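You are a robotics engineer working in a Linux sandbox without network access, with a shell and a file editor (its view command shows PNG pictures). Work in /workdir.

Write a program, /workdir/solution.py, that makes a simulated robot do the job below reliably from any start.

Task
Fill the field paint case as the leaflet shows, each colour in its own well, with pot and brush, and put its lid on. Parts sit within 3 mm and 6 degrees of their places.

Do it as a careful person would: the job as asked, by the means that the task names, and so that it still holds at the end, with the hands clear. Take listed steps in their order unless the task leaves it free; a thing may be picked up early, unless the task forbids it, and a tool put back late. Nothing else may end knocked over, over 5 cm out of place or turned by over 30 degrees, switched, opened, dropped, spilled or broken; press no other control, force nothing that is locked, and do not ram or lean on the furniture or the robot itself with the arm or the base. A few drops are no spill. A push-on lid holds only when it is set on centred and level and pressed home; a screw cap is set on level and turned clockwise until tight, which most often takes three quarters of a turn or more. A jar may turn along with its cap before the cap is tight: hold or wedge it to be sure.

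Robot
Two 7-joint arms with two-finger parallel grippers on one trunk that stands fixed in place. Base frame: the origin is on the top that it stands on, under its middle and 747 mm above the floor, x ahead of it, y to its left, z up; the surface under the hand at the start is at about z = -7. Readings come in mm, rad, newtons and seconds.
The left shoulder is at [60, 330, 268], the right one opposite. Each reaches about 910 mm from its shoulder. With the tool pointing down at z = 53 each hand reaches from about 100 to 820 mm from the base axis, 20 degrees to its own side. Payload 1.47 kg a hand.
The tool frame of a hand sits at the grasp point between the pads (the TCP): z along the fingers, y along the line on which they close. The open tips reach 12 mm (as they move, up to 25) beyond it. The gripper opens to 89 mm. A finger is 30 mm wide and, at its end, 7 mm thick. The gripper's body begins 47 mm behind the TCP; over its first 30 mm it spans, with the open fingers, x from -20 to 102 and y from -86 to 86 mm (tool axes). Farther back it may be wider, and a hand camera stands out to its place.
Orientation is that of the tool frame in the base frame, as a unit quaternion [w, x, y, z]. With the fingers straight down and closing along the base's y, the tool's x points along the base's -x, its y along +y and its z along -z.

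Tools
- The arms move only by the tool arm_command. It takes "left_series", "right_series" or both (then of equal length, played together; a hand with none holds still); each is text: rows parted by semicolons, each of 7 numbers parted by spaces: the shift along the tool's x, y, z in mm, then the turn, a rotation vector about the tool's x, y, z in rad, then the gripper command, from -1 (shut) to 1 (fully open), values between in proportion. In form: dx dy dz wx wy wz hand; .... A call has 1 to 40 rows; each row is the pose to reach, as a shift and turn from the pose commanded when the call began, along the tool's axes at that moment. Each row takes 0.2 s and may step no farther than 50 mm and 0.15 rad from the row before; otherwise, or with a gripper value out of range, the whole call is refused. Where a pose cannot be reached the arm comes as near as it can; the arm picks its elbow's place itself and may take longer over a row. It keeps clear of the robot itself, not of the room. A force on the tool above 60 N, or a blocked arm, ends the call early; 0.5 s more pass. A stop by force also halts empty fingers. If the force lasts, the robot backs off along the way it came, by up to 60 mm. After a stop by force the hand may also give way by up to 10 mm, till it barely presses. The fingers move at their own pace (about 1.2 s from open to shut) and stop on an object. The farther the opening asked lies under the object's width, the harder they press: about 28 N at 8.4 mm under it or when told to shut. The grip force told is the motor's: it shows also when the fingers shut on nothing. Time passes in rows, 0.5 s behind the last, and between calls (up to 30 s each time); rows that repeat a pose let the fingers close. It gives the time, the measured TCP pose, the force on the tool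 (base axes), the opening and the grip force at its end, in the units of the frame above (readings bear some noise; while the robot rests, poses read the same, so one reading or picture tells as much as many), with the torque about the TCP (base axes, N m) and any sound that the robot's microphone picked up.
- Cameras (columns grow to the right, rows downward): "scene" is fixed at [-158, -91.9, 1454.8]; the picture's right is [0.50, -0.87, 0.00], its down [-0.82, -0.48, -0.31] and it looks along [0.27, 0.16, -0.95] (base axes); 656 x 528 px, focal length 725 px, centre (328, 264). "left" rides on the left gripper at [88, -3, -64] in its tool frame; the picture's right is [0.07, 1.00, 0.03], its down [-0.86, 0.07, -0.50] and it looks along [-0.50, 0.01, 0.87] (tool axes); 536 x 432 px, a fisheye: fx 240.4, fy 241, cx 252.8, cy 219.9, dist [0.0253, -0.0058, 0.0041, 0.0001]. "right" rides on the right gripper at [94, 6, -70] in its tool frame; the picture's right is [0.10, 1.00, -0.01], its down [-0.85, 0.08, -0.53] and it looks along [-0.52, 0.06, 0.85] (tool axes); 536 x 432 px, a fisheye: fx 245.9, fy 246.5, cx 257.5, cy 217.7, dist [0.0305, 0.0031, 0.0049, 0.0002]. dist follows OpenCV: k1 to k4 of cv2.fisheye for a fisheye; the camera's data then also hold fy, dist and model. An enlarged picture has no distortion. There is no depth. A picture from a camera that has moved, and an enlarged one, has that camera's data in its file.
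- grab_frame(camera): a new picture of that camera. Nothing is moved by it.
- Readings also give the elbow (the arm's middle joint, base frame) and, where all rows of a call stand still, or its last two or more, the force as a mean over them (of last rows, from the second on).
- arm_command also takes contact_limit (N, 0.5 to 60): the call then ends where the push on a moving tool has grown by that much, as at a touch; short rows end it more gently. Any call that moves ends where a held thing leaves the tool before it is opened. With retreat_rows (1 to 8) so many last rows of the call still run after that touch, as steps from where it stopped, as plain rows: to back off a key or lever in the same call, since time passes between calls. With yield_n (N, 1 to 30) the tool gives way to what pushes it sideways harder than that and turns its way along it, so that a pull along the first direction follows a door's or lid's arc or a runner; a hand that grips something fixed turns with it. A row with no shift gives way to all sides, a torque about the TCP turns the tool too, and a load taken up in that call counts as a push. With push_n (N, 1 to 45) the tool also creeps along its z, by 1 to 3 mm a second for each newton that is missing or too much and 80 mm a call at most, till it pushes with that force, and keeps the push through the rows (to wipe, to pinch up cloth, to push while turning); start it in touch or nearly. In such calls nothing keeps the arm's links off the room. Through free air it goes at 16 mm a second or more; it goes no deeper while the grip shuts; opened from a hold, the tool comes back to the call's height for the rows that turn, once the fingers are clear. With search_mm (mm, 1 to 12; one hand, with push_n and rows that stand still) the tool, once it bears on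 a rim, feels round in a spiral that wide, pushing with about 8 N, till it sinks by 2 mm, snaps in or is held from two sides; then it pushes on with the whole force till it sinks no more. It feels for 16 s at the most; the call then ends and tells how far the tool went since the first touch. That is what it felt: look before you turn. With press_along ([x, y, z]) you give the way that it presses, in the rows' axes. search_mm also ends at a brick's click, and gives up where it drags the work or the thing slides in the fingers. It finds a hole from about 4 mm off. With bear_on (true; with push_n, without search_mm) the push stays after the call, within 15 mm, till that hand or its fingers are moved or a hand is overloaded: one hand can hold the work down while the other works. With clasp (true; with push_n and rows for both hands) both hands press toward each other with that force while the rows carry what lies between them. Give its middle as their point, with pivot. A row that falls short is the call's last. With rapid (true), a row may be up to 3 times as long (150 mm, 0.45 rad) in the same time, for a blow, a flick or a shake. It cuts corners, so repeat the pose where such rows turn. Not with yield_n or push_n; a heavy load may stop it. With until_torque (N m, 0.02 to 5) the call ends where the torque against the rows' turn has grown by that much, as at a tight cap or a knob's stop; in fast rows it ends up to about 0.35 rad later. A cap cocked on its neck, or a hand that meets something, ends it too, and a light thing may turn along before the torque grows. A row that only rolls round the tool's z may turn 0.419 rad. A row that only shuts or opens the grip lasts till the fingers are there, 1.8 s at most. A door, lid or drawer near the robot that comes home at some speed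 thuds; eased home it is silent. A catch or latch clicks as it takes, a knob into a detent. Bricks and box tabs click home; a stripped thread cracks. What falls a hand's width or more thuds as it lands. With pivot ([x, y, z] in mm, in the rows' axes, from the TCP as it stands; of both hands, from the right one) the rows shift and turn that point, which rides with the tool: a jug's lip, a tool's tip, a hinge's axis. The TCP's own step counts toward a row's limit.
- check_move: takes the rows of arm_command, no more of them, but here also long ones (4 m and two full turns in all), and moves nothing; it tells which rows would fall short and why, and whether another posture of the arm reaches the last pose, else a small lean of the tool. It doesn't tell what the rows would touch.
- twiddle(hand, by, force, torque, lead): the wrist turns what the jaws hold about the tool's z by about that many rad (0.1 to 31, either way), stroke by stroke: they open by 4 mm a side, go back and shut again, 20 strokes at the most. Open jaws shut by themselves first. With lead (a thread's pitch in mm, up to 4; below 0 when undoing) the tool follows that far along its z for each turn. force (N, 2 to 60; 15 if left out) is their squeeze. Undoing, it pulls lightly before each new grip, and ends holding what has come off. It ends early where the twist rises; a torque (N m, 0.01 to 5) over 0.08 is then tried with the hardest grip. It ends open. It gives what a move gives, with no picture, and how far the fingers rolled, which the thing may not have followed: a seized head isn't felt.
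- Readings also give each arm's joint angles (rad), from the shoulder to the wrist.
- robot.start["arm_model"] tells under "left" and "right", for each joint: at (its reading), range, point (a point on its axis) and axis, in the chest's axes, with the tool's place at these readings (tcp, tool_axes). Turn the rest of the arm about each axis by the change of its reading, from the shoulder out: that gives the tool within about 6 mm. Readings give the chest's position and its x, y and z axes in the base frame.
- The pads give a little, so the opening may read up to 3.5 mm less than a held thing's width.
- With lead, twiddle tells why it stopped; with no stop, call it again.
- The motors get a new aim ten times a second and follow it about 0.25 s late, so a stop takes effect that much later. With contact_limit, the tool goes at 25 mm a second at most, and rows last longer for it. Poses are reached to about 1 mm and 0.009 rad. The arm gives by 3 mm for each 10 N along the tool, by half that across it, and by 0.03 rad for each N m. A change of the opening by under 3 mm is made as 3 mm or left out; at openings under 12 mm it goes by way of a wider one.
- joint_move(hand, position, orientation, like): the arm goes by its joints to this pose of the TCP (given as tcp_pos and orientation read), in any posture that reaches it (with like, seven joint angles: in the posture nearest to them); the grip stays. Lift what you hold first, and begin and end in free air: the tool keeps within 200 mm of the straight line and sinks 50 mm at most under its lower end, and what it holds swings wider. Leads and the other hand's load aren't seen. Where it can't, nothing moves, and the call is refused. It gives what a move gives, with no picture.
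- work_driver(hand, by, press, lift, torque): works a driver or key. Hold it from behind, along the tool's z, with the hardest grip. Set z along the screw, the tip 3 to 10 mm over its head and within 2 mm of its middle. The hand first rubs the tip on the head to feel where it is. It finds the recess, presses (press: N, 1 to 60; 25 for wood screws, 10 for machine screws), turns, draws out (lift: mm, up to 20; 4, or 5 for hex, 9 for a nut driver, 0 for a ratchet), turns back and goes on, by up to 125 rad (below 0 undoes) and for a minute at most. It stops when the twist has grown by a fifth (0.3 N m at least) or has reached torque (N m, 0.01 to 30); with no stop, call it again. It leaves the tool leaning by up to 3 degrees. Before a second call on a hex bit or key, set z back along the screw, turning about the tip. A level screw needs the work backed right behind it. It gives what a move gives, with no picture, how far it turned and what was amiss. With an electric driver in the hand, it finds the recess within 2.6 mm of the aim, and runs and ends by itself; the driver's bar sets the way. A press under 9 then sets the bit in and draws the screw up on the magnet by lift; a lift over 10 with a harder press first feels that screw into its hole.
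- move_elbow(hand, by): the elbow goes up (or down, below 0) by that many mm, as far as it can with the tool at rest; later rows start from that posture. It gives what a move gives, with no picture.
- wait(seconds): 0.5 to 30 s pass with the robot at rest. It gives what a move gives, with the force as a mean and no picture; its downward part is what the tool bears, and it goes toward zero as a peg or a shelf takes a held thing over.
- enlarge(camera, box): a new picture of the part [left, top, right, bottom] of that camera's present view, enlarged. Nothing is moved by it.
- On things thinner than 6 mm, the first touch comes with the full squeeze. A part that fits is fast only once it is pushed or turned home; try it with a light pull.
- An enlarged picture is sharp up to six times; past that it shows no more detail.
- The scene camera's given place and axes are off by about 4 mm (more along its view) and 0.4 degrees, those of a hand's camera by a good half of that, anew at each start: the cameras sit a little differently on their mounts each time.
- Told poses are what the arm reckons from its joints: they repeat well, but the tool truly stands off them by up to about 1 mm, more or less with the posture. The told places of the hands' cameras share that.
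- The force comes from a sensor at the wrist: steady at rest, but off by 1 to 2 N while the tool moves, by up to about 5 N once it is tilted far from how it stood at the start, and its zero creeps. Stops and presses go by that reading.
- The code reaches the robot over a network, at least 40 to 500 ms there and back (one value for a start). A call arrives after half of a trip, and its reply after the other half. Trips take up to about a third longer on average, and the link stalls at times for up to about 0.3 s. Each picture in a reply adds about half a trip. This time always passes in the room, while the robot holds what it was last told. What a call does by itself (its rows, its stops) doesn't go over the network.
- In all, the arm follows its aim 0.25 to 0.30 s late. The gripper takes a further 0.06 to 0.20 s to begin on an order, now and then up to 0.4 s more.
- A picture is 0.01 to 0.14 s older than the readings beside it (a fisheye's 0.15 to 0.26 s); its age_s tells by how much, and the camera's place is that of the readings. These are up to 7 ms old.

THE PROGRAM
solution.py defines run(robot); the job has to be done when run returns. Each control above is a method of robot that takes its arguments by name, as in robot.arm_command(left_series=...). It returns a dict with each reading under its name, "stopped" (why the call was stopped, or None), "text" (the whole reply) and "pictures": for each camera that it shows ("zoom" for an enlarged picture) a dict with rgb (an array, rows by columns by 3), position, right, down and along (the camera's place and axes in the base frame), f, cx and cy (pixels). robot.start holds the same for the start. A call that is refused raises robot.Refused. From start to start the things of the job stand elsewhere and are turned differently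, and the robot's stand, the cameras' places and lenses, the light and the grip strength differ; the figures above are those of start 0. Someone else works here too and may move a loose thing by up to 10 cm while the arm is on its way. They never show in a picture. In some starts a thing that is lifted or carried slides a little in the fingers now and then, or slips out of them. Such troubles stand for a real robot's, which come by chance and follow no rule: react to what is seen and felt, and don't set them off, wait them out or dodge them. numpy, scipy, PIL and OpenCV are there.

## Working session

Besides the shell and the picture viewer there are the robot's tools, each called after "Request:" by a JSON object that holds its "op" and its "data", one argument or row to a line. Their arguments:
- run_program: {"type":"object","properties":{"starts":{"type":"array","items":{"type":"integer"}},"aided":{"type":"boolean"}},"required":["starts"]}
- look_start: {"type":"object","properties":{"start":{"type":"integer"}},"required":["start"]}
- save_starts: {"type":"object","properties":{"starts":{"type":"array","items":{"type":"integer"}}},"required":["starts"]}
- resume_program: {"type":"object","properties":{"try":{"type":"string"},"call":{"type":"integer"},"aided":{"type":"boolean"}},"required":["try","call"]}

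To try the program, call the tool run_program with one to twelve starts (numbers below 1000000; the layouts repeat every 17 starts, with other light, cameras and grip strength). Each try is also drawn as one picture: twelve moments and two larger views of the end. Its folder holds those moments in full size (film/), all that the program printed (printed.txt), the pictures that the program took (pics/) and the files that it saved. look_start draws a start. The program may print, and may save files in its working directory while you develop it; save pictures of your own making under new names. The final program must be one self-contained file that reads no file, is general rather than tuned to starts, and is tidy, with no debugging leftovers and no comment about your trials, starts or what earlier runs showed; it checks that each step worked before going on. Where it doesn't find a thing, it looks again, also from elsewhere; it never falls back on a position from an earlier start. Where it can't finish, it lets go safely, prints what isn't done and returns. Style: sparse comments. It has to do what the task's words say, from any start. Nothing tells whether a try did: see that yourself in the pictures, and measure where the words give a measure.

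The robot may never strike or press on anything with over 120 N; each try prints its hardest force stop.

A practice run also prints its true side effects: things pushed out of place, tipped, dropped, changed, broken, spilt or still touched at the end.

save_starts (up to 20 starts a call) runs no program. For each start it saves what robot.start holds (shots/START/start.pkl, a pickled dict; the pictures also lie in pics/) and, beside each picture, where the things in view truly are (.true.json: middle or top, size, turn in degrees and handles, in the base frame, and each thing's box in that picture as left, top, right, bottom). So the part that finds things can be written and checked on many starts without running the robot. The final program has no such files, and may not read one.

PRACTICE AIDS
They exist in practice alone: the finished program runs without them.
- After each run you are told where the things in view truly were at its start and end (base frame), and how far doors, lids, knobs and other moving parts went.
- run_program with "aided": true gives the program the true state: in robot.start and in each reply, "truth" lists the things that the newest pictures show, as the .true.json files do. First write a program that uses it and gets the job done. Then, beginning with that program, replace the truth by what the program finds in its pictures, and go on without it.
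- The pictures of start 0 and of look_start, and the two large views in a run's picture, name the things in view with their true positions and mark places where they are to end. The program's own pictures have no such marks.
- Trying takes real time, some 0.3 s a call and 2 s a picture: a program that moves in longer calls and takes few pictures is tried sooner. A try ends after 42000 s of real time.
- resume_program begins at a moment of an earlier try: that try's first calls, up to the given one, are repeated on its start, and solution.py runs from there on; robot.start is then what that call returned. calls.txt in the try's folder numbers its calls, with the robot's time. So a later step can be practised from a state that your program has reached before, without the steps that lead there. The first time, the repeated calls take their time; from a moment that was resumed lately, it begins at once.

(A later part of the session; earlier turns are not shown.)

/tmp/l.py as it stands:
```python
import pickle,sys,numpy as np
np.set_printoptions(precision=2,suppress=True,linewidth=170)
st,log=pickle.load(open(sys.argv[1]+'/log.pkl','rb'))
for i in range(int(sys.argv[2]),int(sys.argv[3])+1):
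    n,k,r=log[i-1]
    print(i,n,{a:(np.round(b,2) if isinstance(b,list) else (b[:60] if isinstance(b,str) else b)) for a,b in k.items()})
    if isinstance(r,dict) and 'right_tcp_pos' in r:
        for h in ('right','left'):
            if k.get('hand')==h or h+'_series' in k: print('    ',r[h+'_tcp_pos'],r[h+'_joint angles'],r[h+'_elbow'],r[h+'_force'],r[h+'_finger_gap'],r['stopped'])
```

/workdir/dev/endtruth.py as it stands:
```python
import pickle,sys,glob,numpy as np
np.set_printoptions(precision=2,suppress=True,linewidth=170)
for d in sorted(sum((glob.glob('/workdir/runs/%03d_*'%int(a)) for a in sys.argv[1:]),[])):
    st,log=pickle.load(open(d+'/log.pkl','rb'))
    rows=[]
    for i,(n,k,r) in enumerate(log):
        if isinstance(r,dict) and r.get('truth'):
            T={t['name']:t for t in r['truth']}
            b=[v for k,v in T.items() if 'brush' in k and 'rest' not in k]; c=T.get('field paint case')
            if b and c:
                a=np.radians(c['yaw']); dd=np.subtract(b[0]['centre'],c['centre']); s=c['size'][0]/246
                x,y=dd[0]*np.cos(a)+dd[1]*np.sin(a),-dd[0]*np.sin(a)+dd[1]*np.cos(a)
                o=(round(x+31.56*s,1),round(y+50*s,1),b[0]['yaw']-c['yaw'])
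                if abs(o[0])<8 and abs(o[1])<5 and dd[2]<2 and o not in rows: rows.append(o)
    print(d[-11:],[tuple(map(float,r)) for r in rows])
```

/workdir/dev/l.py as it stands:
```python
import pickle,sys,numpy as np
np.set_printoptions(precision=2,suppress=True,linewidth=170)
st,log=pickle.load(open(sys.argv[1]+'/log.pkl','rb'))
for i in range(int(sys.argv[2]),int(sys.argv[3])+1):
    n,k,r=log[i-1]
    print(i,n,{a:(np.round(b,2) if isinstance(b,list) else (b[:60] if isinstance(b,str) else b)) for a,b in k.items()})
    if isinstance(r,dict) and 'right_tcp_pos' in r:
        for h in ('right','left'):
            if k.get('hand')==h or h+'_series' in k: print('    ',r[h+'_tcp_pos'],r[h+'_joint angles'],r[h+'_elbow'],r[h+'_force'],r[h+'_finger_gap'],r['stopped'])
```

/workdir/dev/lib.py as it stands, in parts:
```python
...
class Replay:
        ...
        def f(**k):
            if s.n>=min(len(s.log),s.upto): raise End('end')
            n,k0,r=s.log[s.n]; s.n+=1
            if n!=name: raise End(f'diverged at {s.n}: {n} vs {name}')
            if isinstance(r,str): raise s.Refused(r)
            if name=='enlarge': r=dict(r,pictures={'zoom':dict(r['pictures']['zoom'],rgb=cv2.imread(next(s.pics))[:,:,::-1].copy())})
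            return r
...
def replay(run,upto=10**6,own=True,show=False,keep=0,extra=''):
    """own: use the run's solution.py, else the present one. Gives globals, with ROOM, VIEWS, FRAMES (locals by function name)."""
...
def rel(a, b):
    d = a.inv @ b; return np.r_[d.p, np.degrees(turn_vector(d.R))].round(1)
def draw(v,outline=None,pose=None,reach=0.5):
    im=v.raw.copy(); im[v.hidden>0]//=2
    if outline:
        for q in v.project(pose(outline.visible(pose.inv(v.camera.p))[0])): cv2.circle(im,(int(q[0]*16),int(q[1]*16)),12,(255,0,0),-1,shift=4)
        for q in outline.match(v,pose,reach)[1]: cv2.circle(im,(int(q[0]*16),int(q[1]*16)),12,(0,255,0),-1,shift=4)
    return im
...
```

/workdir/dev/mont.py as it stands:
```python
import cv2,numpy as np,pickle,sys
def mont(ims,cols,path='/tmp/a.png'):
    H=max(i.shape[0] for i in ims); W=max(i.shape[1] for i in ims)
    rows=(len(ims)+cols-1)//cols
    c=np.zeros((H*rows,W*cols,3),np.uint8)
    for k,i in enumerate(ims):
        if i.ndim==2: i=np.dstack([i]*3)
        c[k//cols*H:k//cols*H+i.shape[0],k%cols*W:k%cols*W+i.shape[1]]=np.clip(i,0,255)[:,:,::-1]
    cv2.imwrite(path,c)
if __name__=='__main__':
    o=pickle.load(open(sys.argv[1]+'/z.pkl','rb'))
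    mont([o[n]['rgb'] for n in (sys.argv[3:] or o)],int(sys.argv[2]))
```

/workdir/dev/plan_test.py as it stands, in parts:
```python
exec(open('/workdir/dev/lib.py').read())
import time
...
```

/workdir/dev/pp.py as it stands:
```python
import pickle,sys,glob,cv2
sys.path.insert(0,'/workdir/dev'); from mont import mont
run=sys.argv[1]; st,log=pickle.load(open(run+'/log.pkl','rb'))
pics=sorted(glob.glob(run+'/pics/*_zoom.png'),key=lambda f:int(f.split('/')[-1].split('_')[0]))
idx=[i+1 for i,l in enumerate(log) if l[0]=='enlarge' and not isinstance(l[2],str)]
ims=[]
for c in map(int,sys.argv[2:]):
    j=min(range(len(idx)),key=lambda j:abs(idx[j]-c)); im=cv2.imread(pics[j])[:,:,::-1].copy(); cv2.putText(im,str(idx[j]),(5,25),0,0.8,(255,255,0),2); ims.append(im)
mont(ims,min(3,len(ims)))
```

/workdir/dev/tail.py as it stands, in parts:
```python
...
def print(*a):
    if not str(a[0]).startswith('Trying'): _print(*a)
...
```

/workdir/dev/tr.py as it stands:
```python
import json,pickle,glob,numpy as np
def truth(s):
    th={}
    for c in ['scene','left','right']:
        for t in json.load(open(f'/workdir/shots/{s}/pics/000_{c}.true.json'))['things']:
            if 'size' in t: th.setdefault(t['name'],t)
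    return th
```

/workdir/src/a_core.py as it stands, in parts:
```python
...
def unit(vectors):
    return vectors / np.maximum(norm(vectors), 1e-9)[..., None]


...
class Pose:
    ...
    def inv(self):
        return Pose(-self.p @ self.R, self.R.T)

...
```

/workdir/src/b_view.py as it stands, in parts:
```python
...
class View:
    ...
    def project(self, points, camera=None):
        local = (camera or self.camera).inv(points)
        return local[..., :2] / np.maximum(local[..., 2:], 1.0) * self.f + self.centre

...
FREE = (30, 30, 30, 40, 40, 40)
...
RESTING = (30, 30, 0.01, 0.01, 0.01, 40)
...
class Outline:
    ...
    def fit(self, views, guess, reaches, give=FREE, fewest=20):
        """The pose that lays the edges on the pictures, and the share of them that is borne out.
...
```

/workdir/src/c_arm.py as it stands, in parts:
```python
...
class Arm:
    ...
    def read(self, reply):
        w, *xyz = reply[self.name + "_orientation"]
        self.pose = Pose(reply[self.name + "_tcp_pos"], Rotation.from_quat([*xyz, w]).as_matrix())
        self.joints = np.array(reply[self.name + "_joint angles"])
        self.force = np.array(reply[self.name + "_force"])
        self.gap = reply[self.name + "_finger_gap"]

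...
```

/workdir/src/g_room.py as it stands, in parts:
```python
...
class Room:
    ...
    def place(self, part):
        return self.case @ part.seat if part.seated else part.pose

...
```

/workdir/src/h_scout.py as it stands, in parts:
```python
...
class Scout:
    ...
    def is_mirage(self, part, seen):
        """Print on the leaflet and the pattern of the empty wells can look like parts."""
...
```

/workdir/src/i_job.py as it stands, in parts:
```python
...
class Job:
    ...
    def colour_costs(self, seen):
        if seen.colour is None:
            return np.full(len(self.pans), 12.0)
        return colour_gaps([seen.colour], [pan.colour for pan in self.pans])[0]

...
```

```bash
cd /workdir && python dev/endtruth.py 25; grep "brush" runs/025_start7/notes.txt | grep -v "exam" | cut -c1-130;  grep -h "crossed" runs/025_start7/notes.txt | cut -c1-130; grep -h "SEATED brush\|inspect brush\|held brush" runs/025_start{17,18,19,28,30}/notes.txt; grep "exam pan 1 " runs/025_start17/notes.txt; python dev/pp.py runs/025_start17 720 749 784
```

```text
025_start17 [(0.6, -0.4, 0.0), (1.6, 0.6, 0.0)]
025_start18 [(-0.5, -0.0, 0.0), (0.5, 0.1, 0.0)]
025_start19 [(0.3, -0.1, 0.0), (0.3, 0.9, 0.0), (1.3, 0.9, 0.0), (1.3, -0.1, 0.0)]
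025_start28 [(1.4, -0.3, 1.0), (1.4, -0.3, 0.0)]
025_start30 [(-0.5, 0.2, 0.0), (-0.7, -0.8, 0.0), (0.3, -1.0, 0.0), (0.5, 0.0, 0.0)]
/025_start7 [(-0.9, -0.6, 1.0), (-1.1, 0.3, 1.0), (3.3, -0.9, 1.0), (3.1, 0.1, 0.0), (1.1, -0.3, 1.0), (1.3, -1.2, 1.0)]
#670 t702 grip brush right 8.30 11.20 8.00 [  7.9   0.  -20.7   0.    0.    0. ]
#688 t723 held brush 0.74 [-0.1 -0.1 -0.  -0.   0.   0. ] 10.80
#692 t727 insert brush -0.38 [ 0.1 -0.6  1.3] [-0.5  0.1 -0.4  0.2  0.1 -0. ]
#697 t732 ASKEW brush [-2.6  0.  -0.  -0.   0.   0.4]
#718 t760 grip brush right 34.83 11.20 2.00 [  7.9   0.  -23.7   0.    0.    0. ]
#726 t767 ASKEW brush [-2.9  0.1 -0.   0.  -0.   0.3]
#733 t774 held brush 0.73 [-0.5  0.   0.  -0.   0.   0. ] 10.80
#737 t779 insert brush 0.25 [-0.1  0.1  2.1] [-0.5 -0.3  0.2  0.1  0.1 -0.2]
#742 t783 SEATED brush [ 1.5 -0.2 -0.  -0.   0.   0.2]
#795 t828 inspect brush ASKEW [ 2.8  0.   0.   0.  -0.   0.7]
#810 t844 grip brush left 33.66 11.20 2.00 [   7.9    0.   -24.3   -0.    -0.  -180. ]
#817 t856 ASKEW brush [ 2.7 -0.1 -0.  -0.  -0.  -0.7]
#824 t863 held brush 0.83 [-0.5 -0.1  0.   0.  -0.   0. ] 10.50
#828 t868 insert brush 0.12 [ 0.6 -0.8  0.5] [ 0.4 -0.3  0.1 -0.2 -0.   0.1]
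#833 t873 SEATED brush [ 0.7 -0.7 -0.  -0.  -0.  -0.6]
#852 t878 inspect brush ok [ 0.7 -0.6 -0.   0.  -0.   0.6]
#666 t697 crossed 3 [438.13 106.87  19.15] 0.95 [ 3.5 -1.3  5.6 -0.  -0.5 -0. ] [32, 13, -13]
#714 t752 crossed 3 [250.44  71.46  18.32] 0.92 [-0.3  0.3  0.2  0.   0.3 -0.6] [25, 24, -24]
#808 t844 crossed 3 [249.64  67.76  18.18] 0.94 [ 0.3 -0.4 -0.5 -0.  -0.1 -0.1] [25, 24, -24]
#673 t780 held brush 0.81 [-0.2  0.1  0.  -0.   0.   0. ] 11.20
#682 t790 SEATED brush [ 0.7  0.1 -0.   0.  -0.   0.4]
#732 t831 inspect brush ok [ 0.7  0.4 -0.  -0.  -0.  -0.2]
#761 t850 inspect brush ok [ 0.7  0.5 -0.  -0.  -0.  -0.2]
#796 t885 inspect brush ok [ 0.6  0.3 -0.   0.   0.  -0.3]
#748 t909 held brush 0.45 [ 0.9 -0.2 -0.   0.   0.  -0. ] 11.20
#757 t919 SEATED brush [-0.8  0.6 -0.   0.  -0.   0.2]
#807 t964 inspect brush ok [-0.4  0.8 -0.   0.  -0.   0.8]
#767 t882 held brush 0.81 [-0.6  0.2 -0.   0.  -0.   0. ] 11.20
#776 t892 SEATED brush [ 0.6  0.6 -0.   0.   0.  -0.2]
#829 t938 inspect brush ok [ 1.2  0.3 -0.   0.  -0.   0.1]
#673 t779 held brush 0.82 [-0.6  0.3 -0.   0.  -0.   0. ] 11.20
#682 t789 SEATED brush [ 0.7  0.1 -0.   0.  -0.   0.5]
#732 t830 inspect brush ok [ 0.6  0.2 -0.   0.  -0.   0.2]
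#648 t696 held brush 0.81 [-0.   0.5 -0.   0.  -0.   0. ] 11.20
#657 t705 SEATED brush [ 0.3 -0.7 -0.   0.  -0.   0.9]
#710 t750 inspect brush ok [ 0.6 -0.6 -0.   0.  -0.   0. ]
#157 t155 exam pan 1 [131.79 149.04  -0.8 ] 0.84 0.61 [ 0.8 -0.3  0.9  0.  -0.6 -0. ]
#180 t181 exam pan 1 [326.31 146.32  14.88] 0.82 0.66 [-0.1  0.   0.6  0.2 -0.6  0.4]
#720 t831 exam pan 1 [327.58 149.36  15.01] 0.72 0.35 [28.1  0.2  0.7  0.1  0.3  0. ]
#742 t845 exam pan 1 [327.43 149.56  14.79] 0.84 0.61 [ 0.8 -0.2  1.   0.2 -0.6 -0. ]
#749 t850 exam pan 1 [327.38 149.47  14.86] 0.74 0.47 [28.   0.2  0.7  0.2  0.4 -0.1]
#774 t873 exam pan 1 [326.97 149.51  14.75] 0.80 0.89 [-0.4 -0.3  0.8 -0.2  0.9  0.1]
#784 t885 exam pan 1 [327.52 149.49  15.02] 0.72 0.00 [27.4  0.2 -0.  -0.   0.   0. ]
```

View /tmp/a.png

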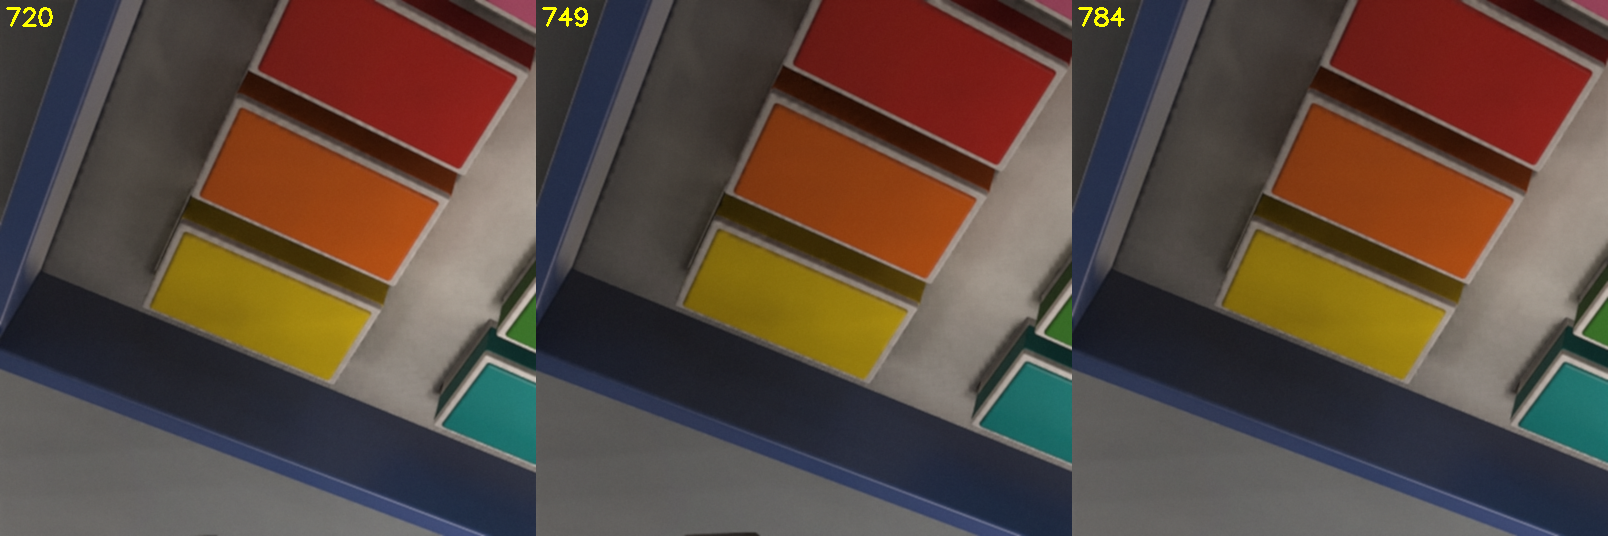

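```bash
cd /workdir && sed -n 60,194p src/e_find.py; grep assign runs/025_start17/notes.txt | cut -c1-150 | sed -n '1,12p'
```

```text
def even_patches(view, z):
    """Corners of the evenly coloured patches that could be a face of a pan."""
    density = view.density(view.on_level(np.array(view.hidden.shape[::-1]) / 2, z))
    blur = max(0.3, 0.25 * density)
    tone = np.log(cv2.GaussianBlur(view.rgb, (0, 0), blur) + 50)
    slope = np.hypot(cv2.Sobel(tone, -1, 1, 0), cv2.Sobel(tone, -1, 0, 1)).max(2) * np.hypot(1, blur) / 8
    for limit in (0.045, 0.02):
        count, labels, boxes, middles = cv2.connectedComponentsWithStats(np.uint8(slope < limit), connectivity=4)
        areas = boxes[:, 4] / view.density(view.on_level(middles, z)) ** 2
        for label in np.flatnonzero((areas > 25) & (areas < 1200) & (np.arange(count) > 0)):
            patch = cv2.dilate(np.uint8(labels == label), np.ones((3, 3)), iterations=int(1.5 + blur))
            quad = four_corners(cv2.findContours(patch, cv2.RETR_EXTERNAL, cv2.CHAIN_APPROX_SIMPLE)[0][0])
            if quad is not None and view.shows(quad).all():
                yield quad


def pan_guesses(view, quad, floor, scale):
    """Poses of a pan on about this floor that would show such a patch."""
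    half = np.array(PAN_SIZE) * scale / 2
    flat = view.on_level(quad, floor + 2 * half[2])
    sides = sorted([flat[1] - flat[0] + flat[2] - flat[3], flat[2] - flat[1] + flat[3] - flat[0]], key=norm)
    short, long = norm(np.array(sides)) / 2 / scale
    if not 13 < long < 48:
        return
    face = Pose(flat.mean(0), about(Z, bearing(sides[1]) - 90))
    if 14 < short < 24 and 25 < long < 36:
        yield face + -half[2] * Z
        yield face @ Pose(-half[2] * Z, about(Y, 180))
    if short < 9:
        rise, R = (half[0], about(Y, 90)) if long > 27 else (half[1], about(Y, 90) @ about(Z, 90))
        band = Pose(view.on_level(quad, floor + 2 * rise).mean(0), face.R)
        for spin in (0, 180):
            yield band.spun(spin) @ Pose(-rise * Z, R) @ Pose(-(BAND_LOW + BAND_HIGH) / 2 * Z)
    if 6 < short < 34:
        cake = np.array([[1, 1, 0], [1, -1, 0], [-1, -1, 0], [-1, 1, 0]]) * [*CAKE_SIZE, 0] * scale / 2
        clockwise = quad if cv2.contourArea(quad, True) > 0 else quad[::-1]
        for first in (0, 1):
            image = (np.roll(clockwise, first, 0) - view.centre) / view.f
            for spin in cv2.solvePnPGeneric(cake, image, np.eye(3), None, flags=cv2.SOLVEPNP_IPPE)[1]:
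                guess = Pose(face.p, view.camera.R @ turn(spin))
                misfit = norm(view.project(guess(cake)) - np.roll(clockwise, first, 0)).max()
                if misfit < 3 * view.density(face.p):
                    yield guess.backed(PAN_RIM * scale)


def pan_colour(view, pose, scale):
    """The paint's colour as a share of the pan's own white, or None where too little shows."""
    look = unit(pose.inv(view.camera.p))
    if look[2] > 0.45:
        paint = grid(np.linspace(-7, 7, 5), np.linspace(-12, 12, 7), [PAN_RIM + 0.5])
        rim = rectangle(np.add(CAKE_SIZE, 1.15), step=2)
        white = [point + PAN_RIM * Z for point, out in rim if out @ look > -0.45]
    else:
        side = [point for point, out in rectangle(PAN_SIZE[:2], step=2, trim=3) if out @ look > 0.3]
        paint, white = [p + 1.3 * Z for p in side], [p - 3.2 * Z for p in side]
    if not len(white):
        return None
    paint, white = (view.colours(pose(np.multiply(points, scale))) for points in (paint, white))
    if min(len(paint), len(white)) < 5:
        return None
    return np.median(paint, 0) / np.maximum(np.median(white, 0), 1)


def colour_gaps(first, second):
    """Squared differences between two lists of colours, each trait in units of its scatter.

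    Gloss and shade leave the hue alone when it is taken in linear light.
    """
    def traits(colours):
        light = np.power(colours, 2.2)
        tint = light - light.mean(1, keepdims=True)
        return unit(tint), norm(tint) + 1e-3, np.min(colours, 1)

    (hue, strength, paleness), (other_hue, other_strength, other_paleness) = traits(first), traits(second)
    hue_scatter = 0.07 + 1e-3 / np.minimum(strength[:, None], other_strength) ** 2
    return ((norm(hue[:, None] - other_hue) / hue_scatter) ** 2
            + (np.log((strength[:, None] + 0.04) / (other_strength + 0.04)) / 0.3) ** 2
            + ((paleness[:, None] - other_paleness) / 0.12) ** 2)


def read_plan(view):
    """The leaflet's picture from above: the wells' colours, the brush's way round and the picture's pose."""
    frame = np.uint8(view.blue > 0.16 * view.rgb[..., 2] + np.median(view.blue[view.white > np.median(view.white)]) / 4)
    outer = np.float32([[-1, 1], [1, 1], [1, -1], [-1, -1]] * np.array(CASE_OUTER) / 2)
    found = []
    for contour in cv2.findContours(cv2.morphologyEx(frame, cv2.MORPH_CLOSE, np.ones((3, 3))),
                                    cv2.RETR_LIST, cv2.CHAIN_APPROX_SIMPLE)[0]:
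        quad = four_corners(contour) if cv2.contourArea(contour) > 6000 else None
        if quad is None or not view.shows(quad).all():
            continue
        for first in range(4):
            image = np.roll(quad if cv2.contourArea(quad, True) > 0 else quad[::-1], first, 0)
            mapping = cv2.getPerspectiveTransform(outer, image)

            def printed(xs, ys):
                places = grid(xs, ys).reshape(len(xs), len(ys), 2)
                return sample(view.rgb, cv2.perspectiveTransform(places, mapping))

            def tint(xs, ys):
                return printed(xs, ys) / np.maximum(printed(xs, [-36, -34, -32]).mean(1, keepdims=True), 1)

            columns = [np.array([c for c in x + np.linspace(-6, 6, 9) if abs(c) > 10]) for x, _ in WELLS]
            swatches = [tint(xs, y + np.linspace(-11, 11, 9)) for xs, (_, y) in zip(columns, WELLS)]
            colours = [np.median(swatch, (0, 1)) / PRINT_PALENESS for swatch in swatches]
            unevenness = np.mean([swatch.std(1).mean() for swatch in swatches])
            distinct = (colour_gaps(colours, colours) + np.eye(len(WELLS))).min() > 0.9
            if distinct and unevenness < 0.03:
                ends = [tint(SLOT[0] + side * np.linspace(30, 52, 6), [SLOT[1]]).mean((0, 1)) for side in (-1, 1)]
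                tip_to_pot = ends[0][0] / ends[0][1] > ends[1][0] / ends[1][1]
                _, spin, shift = cv2.solvePnP(np.c_[outer, np.zeros(4)] * PLAN_SCALE, (image - view.centre) / view.f,
                                              np.eye(3), None, flags=cv2.SOLVEPNP_IPPE)
                found.append(((colours, tip_to_pot, view.camera @ Pose(shift.ravel(), turn(spin))),
                              cv2.contourArea(quad)))
    return best_of(found)[0]


def calibrate(views, poses, mount, fitted_scale, scale):
    """The camera's true mount, the case's pose and (if not given) its scale, from several views of it."""
    outline, first = case_outline(fitted_scale), poses[0]
    matches = [outline.match(view, pose, 1.0)[:3] for view, pose in zip(views, poses)]

    def unpack(v):
        case = Pose(first.p + v[6:9], about(Z, first.yaw + v[9]))
        return mount @ Pose(v[:3], turn(v[3:6] / 100)), case, scale or 1 + v[10] / 100

    def misses(v):
        new_mount, case, size = unpack(v)
        rows = [((view.project(case(size / fitted_scale * points), view.tool @ new_mount) - pixels) * normals).sum(1)
                / view.density(first.p) for view, (points, pixels, normals) in zip(views, matches)]
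        return np.concatenate(rows + [0.4 * v[:3], 2 * v[3:6], 0.01 * v[6:]])

    result = least_squares(misses, np.zeros(11), loss="soft_l1", f_scale=0.2)
    return *unpack(result.x), np.percentile(abs(result.fun), 88)


#149 t143 assign pan 10 [243.56 409.38   8.87] 36.00 0.84 [0.53 0.31 0.2 ] [0.52 0.38 0.31]
#149 t143 assign pan 12 [360.53 411.95   6.81] 25.78 0.84 [0.24 0.23 0.24] [0.32 0.33 0.35]
#149 t143 assign pan 2 [309.02 295.91  10.06] 0.00 0.67 [1.04 0.64 0.41] [0.96 0.59 0.32]
#149 t143 assign pan 3 [309.7  205.71  10.26] 0.73 0.78 [0.92 0.43 0.41] [0.84 0.37 0.34]
#149 t143 assign pan 6 [186.23 230.76   8.  ] 34.09 0.85 [0.24 0.31 0.76] [0.39 0.47 0.87]
#149 t143 assign pan 1 [131.79 149.04  -0.8 ] 0.00 0.72 [1.03 0.94 0.23] [1.   0.9  0.37]
#149 t143 assign pan 11 [166.88 -73.82  -0.8 ] 0.00 0.82 [0.61 0.64 0.67] [0.53 0.56 0.62]
#149 t143 assign pan 8 [  85.44 -115.04   -0.8 ] 0.00 0.80 [0.47 0.68 0.46] [0.36 0.56 0.34]
#149 t143 assign pan 7 [ 293.31 -125.94   10.06] 0.00 0.73 [0.42 0.77 0.77] [0.28 0.6  0.63]
#149 t143 assign pan 4 [ 265.13 -249.41   10.06] 0.00 0.82 [1.   0.55 0.73] [1.   0.59 0.77]
#149 t143 assign pan 5 [ 219.95 -309.13   10.06] 0.00 0.82 [0.51 0.39 0.68] [0.47 0.35 0.65]
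#149 t143 assign pan 9 [ 103.81 -184.68   -0.8 ] 0.00 0.67 [1.09 0.99 0.73] [0.79 0.7  0.54]
```

```bash
cd /workdir && cat > /tmp/m.py <<'E'
exec(open('/workdir/dev/lib.py').read())
G=replay('/workdir/runs/025_start17',734,keep=718); room=G['ROOM']; job=G['FRAMES']['run']['job']
for k in range(12):
    v=G['VIEWS'][720+k]; p=room.parts[k]; place=room.case@p.seat
    s=p.fit(v,place,RESTING); s2=p.outline.fit([v],place,(1.5,0.7,0.4),RESTING)
    print(k,'%.2f'%s.quality,rel(place,s.pose),'%.2f'%s2[1],rel(place,s2[0]),s.colour,job.colour_costs(s).round()[k],job.colour_costs(s).min().round(),job.scout.is_mirage(p,s))
E
python /tmp/m.py
```

```text
Trying again: there is no place to set the pan 6 down
Trying again: the pan 11 is not where it was
end
0 0.37 [-0.9 -0.2  0.  -0.   0.   0.5] 0.34 [-0.8 -0.2  0.  -0.   0.   0.5] [1.12 1.03 0.15] 6.0 6.0 False
1 0.72 [ 0.1  0.2  0.  -0.  -0.   0.1] 0.72 [ 0.1  0.2  0.  -0.  -0.   0.1] [1.08 0.52 0.17] 5.0 5.0 False
2 0.84 [-0.4  0.3 -0.  -0.  -0.   0. ] 0.84 [-0.4  0.3 -0.  -0.  -0.   0. ] [0.96 0.25 0.21] 3.0 3.0 False
3 0.84 [ 0.  -0.2  0.  -0.  -0.   0.1] 0.84 [ 0.  -0.2  0.  -0.  -0.   0.1] [1.05 0.51 0.72] 2.0 2.0 False
4 0.82 [-0.4 -0.3  0.  -0.  -0.   0. ] 0.82 [-0.4 -0.3  0.  -0.  -0.   0. ] [0.44 0.26 0.64] 1.0 1.0 False
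5 0.82 [ 0.3  0.1  0.  -0.  -0.   0. ] 0.82 [ 0.3  0.1  0.  -0.  -0.   0. ] [0.31 0.38 0.83] 1.0 1.0 False
6 0.64 [-1.2 -0.3  0.   0.   0.  -0. ] 0.53 [ 0.1 -0.3  0.   0.   0.   0.1] [0.18 0.71 0.71] 4.0 4.0 False
7 0.84 [-0.5  0.1  0.  -0.   0.   0. ] 0.84 [-0.5  0.1  0.  -0.   0.   0. ] [0.31 0.6  0.25] 2.0 2.0 False
8 0.84 [ 0.3  0.1  0.  -0.   0.  -0. ] 0.84 [ 0.3  0.1  0.  -0.   0.  -0. ] [0.93 0.79 0.52] 3.0 3.0 False
9 0.84 [ 0.2 -0.1 -0.  -0.  -0.   0.1] 0.84 [ 0.2 -0.1 -0.  -0.  -0.   0.1] [0.55 0.33 0.24] 2.0 2.0 False
10 0.82 [-0.4  0.2 -0.  -0.  -0.  -0. ] 0.82 [-0.4  0.2 -0.  -0.  -0.  -0. ] [0.55 0.56 0.61] 1.0 1.0 False
11 0.82 [ 0.4 -0.5  0.  -0.  -0.   0. ] 0.82 [ 0.4 -0.5  0.  -0.  -0.   0. ] [0.31 0.31 0.32] 0.0 0.0 False
```

```bash
cd /workdir && cat > /tmp/m.py <<'E'
exec(open('/workdir/dev/lib.py').read())
G=replay('/workdir/runs/025_start17',734,keep=718); room=G['ROOM']; job=G['FRAMES']['run']['job']
ims=[]
for k in (0,6,1):
    v=G['VIEWS'][720+k]; p=room.parts[k]; place=room.case@p.seat
    loc=v.camera.inv(place.p); s=p.fit(v,place,RESTING); f=p.fit(v,place,FREE); print(k,loc/loc[2],loc[2],v.f,v.centre,'%.2f'%f.quality,rel(place,f.pose), unit(place.inv(v.camera.p)))
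    im=draw(v,p.outline,s.pose,0.4); q=v.project(place.p).astype(int); ims.append(cv2.resize(im[q[1]-140:q[1]+140,q[0]-150:q[0]+150],None,fx=2,fy=2))
mont(ims,3)
E
python /tmp/m.py
```

```text
Trying again: there is no place to set the pan 6 down
Trying again: the pan 11 is not where it was
end
0 [-0.36 -0.05  1.  ] 223.36929854805442 1329.5 [749.1 351.1] 0.43 [-0.  -0.1  1.  -0.1  1.4  0. ] [0.72 0.06 0.7 ]
6 [-0.15  0.04  1.  ] 243.07699908498907 1349.2 [476.  230.1] 0.64 [-1.5 -0.4 -0.3 -0.   0.3 -0. ] [0.69 0.26 0.67]
1 [-0.32 -0.13  1.  ] 207.14676344026896 1341.9 [695.1 467. ] 0.73 [ 1.   0.2  1.  -0.1 -0.5  0.1] [0.65 0.06 0.76]
```

View /tmp/a.png

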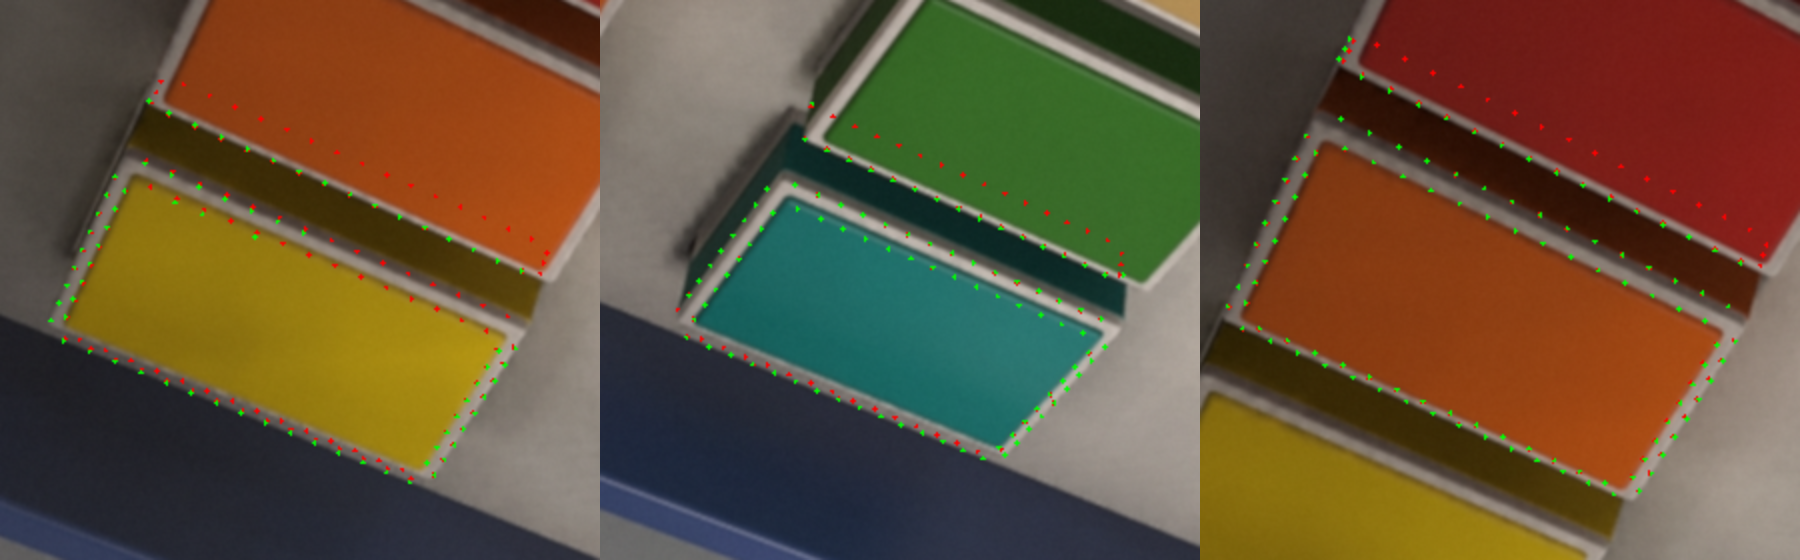

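```bash
cd /workdir && show(){ awk -v a=$2 -v b=$3 '{n=substr($1,2)+0} n>=a&&n<=b' runs/025_start$1/notes.txt | cut -c1-190; echo; }; show 17 318 345; show 18 345 353; show 18 452 460; show 19 352 362; show 28 165 175; show 30 252 275; show 30 528 545
```

```text
#319 t353 grip pan 6 right 32.07 21.51 5.00 [  0.   -6.8 -21.4 -39.  -39.  -83.7]
#326 t365 exam pan 6 [186.23 230.76   8.  ] 0.65 33.10 [ 0.3  1.5 -0.7  1.  -0.4 -3.1]
#330 t370 gap 21.60 [-0.4  0.1  1.1]
#333 t372 held pan 6 0.62 [-0.2  0.  -0.1 -2.7 -0.1 -0.1] 21.60
#333 t372 TROUBLE there is no place to set the pan 6 down
#337 t376 held pan 6 0.53 [-0.  -0.3  1.7  5.7 -0.  -0.1] 21.60
#342 t383 stopover [227.87 234.14  37.43] 160.00 27.01

#345 t408 held pan 5 0.72 [ 0.6  0.   0.8  0.2  0.2 -0.1] 32.80
#346 t408 case 0.85 [ 0.1  0.1  0.1  0.   0.  -0. ]
#347 t408 CHECK left hand would fall short: row 1, 2, 3, 4, 5 (row 1: joint 7 at its end (1 is at the shoulder); short by 6.0 mm and 0.733 rad; another posture of the arm reaches the last po
#348 t408 CHECK left hand would fall short: row 1, 2, 3, 4, 5 (row 1: joint 2, 7 at its end (1 is at the shoulder); short by 5.0 mm and 0.489 rad; another posture of the arm reaches the last
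#349 t408 CHECK left hand would fall short: row 1, 2, 3, 4, 5 (row 1: joint 2, 7 at its end (1 is at the shoulder); short by 7.0 mm and 0.698 rad; another posture of the arm reaches the last
#350 t408 CHECK left hand would fall short: row 1, 2, 3, 4, 5 (row 1: joint 7 at its end (1 is at the shoulder); short by 4.0 mm and 0.506 rad; another posture of the arm reaches the last po
#351 t414 TROUBLE the left hand fell short

#454 t541 held pan 7 0.59 [-0.4 -0.4  0.4 -0.2  0.  -0.1] 32.80
#455 t541 case 0.72 [-0.1 -0.3 -0.4  0.   0.  -0.1]
#458 t547 TROUBLE the left hand fell short

#356 t400 exam pan 5 [ 310.08 -479.27   10.11] 0.84 0.86 [ 1.   0.5  1.8 -0.  -0.9  0.1]
#359 t404 TROUBLE the right hand met something

#169 t170 held pan 1 0.68 [ 0.3  0.1  0.3  0.1 -0.3  0.8] 32.30
#170 t170 case 0.75 [-0.1  0.4 -0.1 -0.  -0.   0.1]
#172 t172 TROUBLE the right hand met something

#256 t254 held pan 3 0.65 [-0.2 -0.2  1.  -0.8  0.3  0.4] 32.00
#257 t254 case 0.79 [-0.1  0.1 -0.   0.  -0.   0.1]
#260 t262 insert pan 3 2.55 [-0.7 -0.8  5. ] [ 1.5 -1.5  2.5 -0.2 -0.3  0.1]
#261 t265 wiggle 2.45 [ 0.  -0.3  4.9] [ 1.3 -1.7  2.4 -0.1 -0.5 -0.3]
#261 t265 TROUBLE the pan 3 did not go in
#265 t268 held pan 3 0.70 [ 0.3  0.2  0.3  0.6 -0.1 -0.6] 32.00
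#266 t268 case 0.79 [-0.6  0.3 -0.   0.  -0.  -0. ]
#269 t275 insert pan 3 0.55 [-1.9 -2.   3.8] [-0.8 -0.   0.6  0.1  0.3 -0.1]
#270 t276 pressed 0.65 [-1.1 -0.4  1.3] 32.00
#275 t281 case 0.83 [-0.2  0.8  0.1  0.  -0.  -0.2]

#529 t559 held pan 10 0.64 [-0.3 -0.2  0.6 -0.4  0.6  0. ] 32.00
#530 t559 case 0.81 [-0.1  0.3  0.1 -0.  -0.   0.1]
#533 t566 insert pan 10 2.21 [-1.2 -0.2  6.1] [ 1.2 -1.   2.2 -0.2 -0.2  0.2]
#534 t570 wiggle 2.12 [-0.7 -2.1  7.4] [ 1.  -1.4  2.1 -0.2 -0.3  0.1]
#534 t570 TROUBLE the pan 10 did not go in
#538 t573 held pan 10 0.69 [ 0.4  0.3  0.5 -0.  -0.3 -0.1] 32.00
#539 t573 case 0.83 [-0.4  0.1  0.  -0.  -0.   0. ]
#542 t580 insert pan 10 -0.83 [-1.  -3.   0.5] [-0.8  0.3 -0.8  0.1 -0.   0.2]
#543 t582 pressed -1.03 [-1.3 -1.9  1.6] 32.00
```

```bash
cd /workdir && python dev/l.py runs/025_start18 342 352 | grep -v check_move | cut -c1-200; python dev/l.py runs/025_start18 453 459 | grep -v check_move| cut -c1-200; python dev/l.py runs/025_start19 358 360 | cut -c1-200; grep "^#3[2-5][0-9] " runs/025_start19/notes.txt | grep "grip\|exam\|stopo" | cut -c1-150; python dev/l.py runs/025_start28 168 174 | cut -c1-200; grep "grip pan 1 " runs/025_start28/notes.txt;  python - <<'E'
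import pickle
st,log=pickle.load(open('/workdir/runs/025_start18/log.pkl','rb'))
for c in (351,458): print([l for l in log[c-1][2]['text'].splitlines() if 'reach' in l][0][:300])
print(st['arm_model']['left']['range'])
E
```

```text
343 arm_command {'left_series': '0.00000 -0.00000 -10.00000 0.00000 0.00000 0.00000 -1.00000;'}
     [328.2, 295.8, 76.5] [0.55, -0.442, -0.499, 2.915, -0.34, 0.653, -1.276] [1.9, 395.1, 553.0] [-0.1, 0.1, -0.6] 32.8 None
344 arm_command {'left_series': '0.00000 0.00000 0.00000 0.00000 0.00000 0.00000 -1.00000'}
     [328.3, 295.4, 76.5] [0.552, -0.44, -0.497, 2.915, -0.339, 0.653, -1.272] [1.9, 395.1, 553.0] [-0.2, 0.3, -0.5] 32.8 None
345 enlarge {'camera': 'left', 'box': array([183, 211, 296, 298])}
346 enlarge {'camera': 'left', 'box': array([132,  50, 450, 311])}
351 arm_command {'left_series': '0.12522 0.03131 1.18158 -0.00858 -0.00571 0.13618 -1.00000;0', 'contact_limit': 7}
     [327.4, 292.1, 53.8] [1.517, -1.503, -1.401, 2.834, -1.487, 1.663, -3.056] [96.2, 624.0, 296.7] [-0.1, 0.2, -0.2] 32.8 None
352 arm_command {'left_series': '0.00000 0.00000 0.00000 0.00000 0.00000 0.00000 -1.00000;0.0'}
     [327.5, 292.4, 53.7] [1.515, -1.501, -1.401, 2.834, -1.487, 1.662, -3.058] [96.2, 624.0, 296.7] [-0.1, 0.2, -0.5] 32.8 None
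453 arm_command {'left_series': '0.00000 0.00000 0.00000 0.00000 0.00000 0.00000 -1.00000'}
     [284.8, 408.0, 76.4] [-0.618, -0.585, 0.375, 3.026, 0.319, 0.693, 0.949] [-28.1, 244.0, 539.1] [-0.5, 0.1, -0.6] 32.8 None
454 enlarge {'camera': 'left', 'box': array([183, 211, 296, 298])}
455 enlarge {'camera': 'left', 'box': array([125, 177, 383, 355])}
457 arm_command {'left_series': '-0.38154 -0.10544 4.59351 -0.01376 0.02041 0.00006 -1.00000;', 'contact_limit': 7}
     [284.5, 404.8, 48.9] [-0.51, -0.541, 0.408, 3.159, 0.272, 0.389, 1.112] [-26.0, 258.0, 544.0] [-0.3, 0.5, -0.3] 32.8 None
458 arm_command {'left_series': '-0.09152 -0.06167 0.74184 0.00000 0.00000 0.00000 -1.00000;-'}
     [284.0, 405.1, 44.6] [-0.515, -0.511, 0.414, 3.163, 0.272, 0.358, 1.114] [-18.2, 262.0, 546.9] [-0.5, 0.3, -0.4] 32.8 None
459 arm_command {'left_series': '0.00000 0.00000 0.00000 0.00000 0.00000 0.00000 -1.00000;0.0'}
     [284.0, 405.1, 44.6] [-0.515, -0.511, 0.414, 3.163, 0.272, 0.358, 1.114] [-18.2, 262.0, 546.9] [-0.3, 0.5, -0.2] 32.8 None
358 arm_command {'right_series': '-0.50075 -0.57194 13.00000 0.00000 0.00000 -0.00120 0.09439;'}
     [310.0, -478.8, 55.6] [-0.517, -0.237, -0.021, 2.875, -0.014, 0.506, 0.03] [43.9, -322.1, 565.0] [-0.2, -0.3, 0.0] 48.3 None
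359 arm_command {'right_series': '0.00000 0.00000 4.40000 0.00000 0.00000 0.00000 0.09439;0.00', 'contact_limit': 7}
     [310.7, -479.0, 38.8] [-0.517, -0.164, -0.021, 2.88, -0.016, 0.429, 0.033] [63.2, -333.0, 565.8] [-0.6, 0.2, 1.8] 48.6 stopped in row 5 (right hand): the force on the tool changed by as much as w
360 arm_command {'right_series': '0.00000 0.00000 0.00000 0.00000 0.00000 0.00000 0.09439;0.00'}
     [310.7, -479.0, 38.9] [-0.515, -0.166, -0.023, 2.88, -0.016, 0.429, 0.03] [63.2, -333.0, 565.8] [-0.3, -0.4, 1.5] 48.6 None
#325 t367 exam pan 5 [ 136.66 -413.79    0.  ] 0.83 0.61 [-0.2  0.4  0.3  0.5  2.6 -0.1]
#337 t382 stopover [ 308.85 -478.33   34.83] 160.00 6.57
#348 t394 exam pan 5 [ 310.04 -478.77   15.11] 0.84 1.15 [ 0.9 -0.4 -3.6  0.5  5.4 -2.3]
#350 t394 grip pan 5 right 7.86 32.59 8.00 [   0.     0.   -23.1   -0.    -0.  -180. ]
#356 t400 exam pan 5 [ 310.08 -479.27   10.11] 0.84 0.86 [ 1.   0.5  1.8 -0.  -0.9  0.1]
168 arm_command {'right_series': '0.00000 0.00000 0.00000 0.00000 0.00000 0.00000 -1.00000'}
     [326.0, 141.5, 78.5] [0.876, 0.429, 0.195, 1.937, -0.115, 0.778, -0.391] [160.0, -194.0, 513.2] [0.0, -0.2, -0.5] 32.3 None
169 enlarge {'camera': 'right', 'box': array([210, 246, 322, 330])}
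170 enlarge {'camera': 'right', 'box': array([ 94, 204, 335, 362])}
171 check_move {'right_series': '-1.81820 1.04975 26.48531 0.08247 0.12842 0.01232 -1.00000;-'}
172 arm_command {'right_series': '-0.30303 0.17496 4.41422 0.01375 0.02140 0.00205 -1.00000;-0', 'contact_limit': 7}
     [327.5, 139.9, 57.1] [0.775, 0.447, 0.258, 2.018, 0.016, 0.625, -0.525] [174.0, -199.9, 510.1] [0.1, -0.3, -0.3] 32.3 stopped in row 6 (right hand): the force on the tool changed by as much as wa
173 arm_command {'right_series': '0.00000 0.00000 0.00000 0.00000 0.00000 0.00000 -1.00000;0.0'}
     [327.0, 140.1, 56.8] [0.782, 0.449, 0.253, 2.014, 0.003, 0.632, -0.515] [173.0, -199.2, 510.1] [0.1, -0.4, -0.2] 32.3 None
174 arm_command {'right_series': '0.86364 -0.56069 -8.26947 0.00000 0.00000 0.00000 -1.00000;1'}
     [326.9, 140.1, 81.4] [0.773, 0.398, 0.264, 2.005, 0.016, 0.689, -0.517] [165.1, -208.1, 519.1] [0.1, -0.4, -0.4] 32.3 None
#153 t148 grip pan 1 right 16.64 32.37 5.00 [  5.    0.  -23.2   0.    0.    0. ]
left hand out of reach, approached as far as the arm can: row 20 (row 20: joint 7 at its end (1 is at the shoulder); short by 1.0 mm and 0.105 rad)
left hand out of reach, approached as far as the arm can: row 11 (row 11: the arm would meet the robot's body; short by 3.0 mm and 0.0 rad)
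[[-3.05433, 3.05433], [-2.02458, 2.05949], [-3.05433, 3.05433], [-0.05236, 3.15905], [-3.05433, 3.05433], [-1.65806, 3.10669], [-3.05433, 3.05433]]
```

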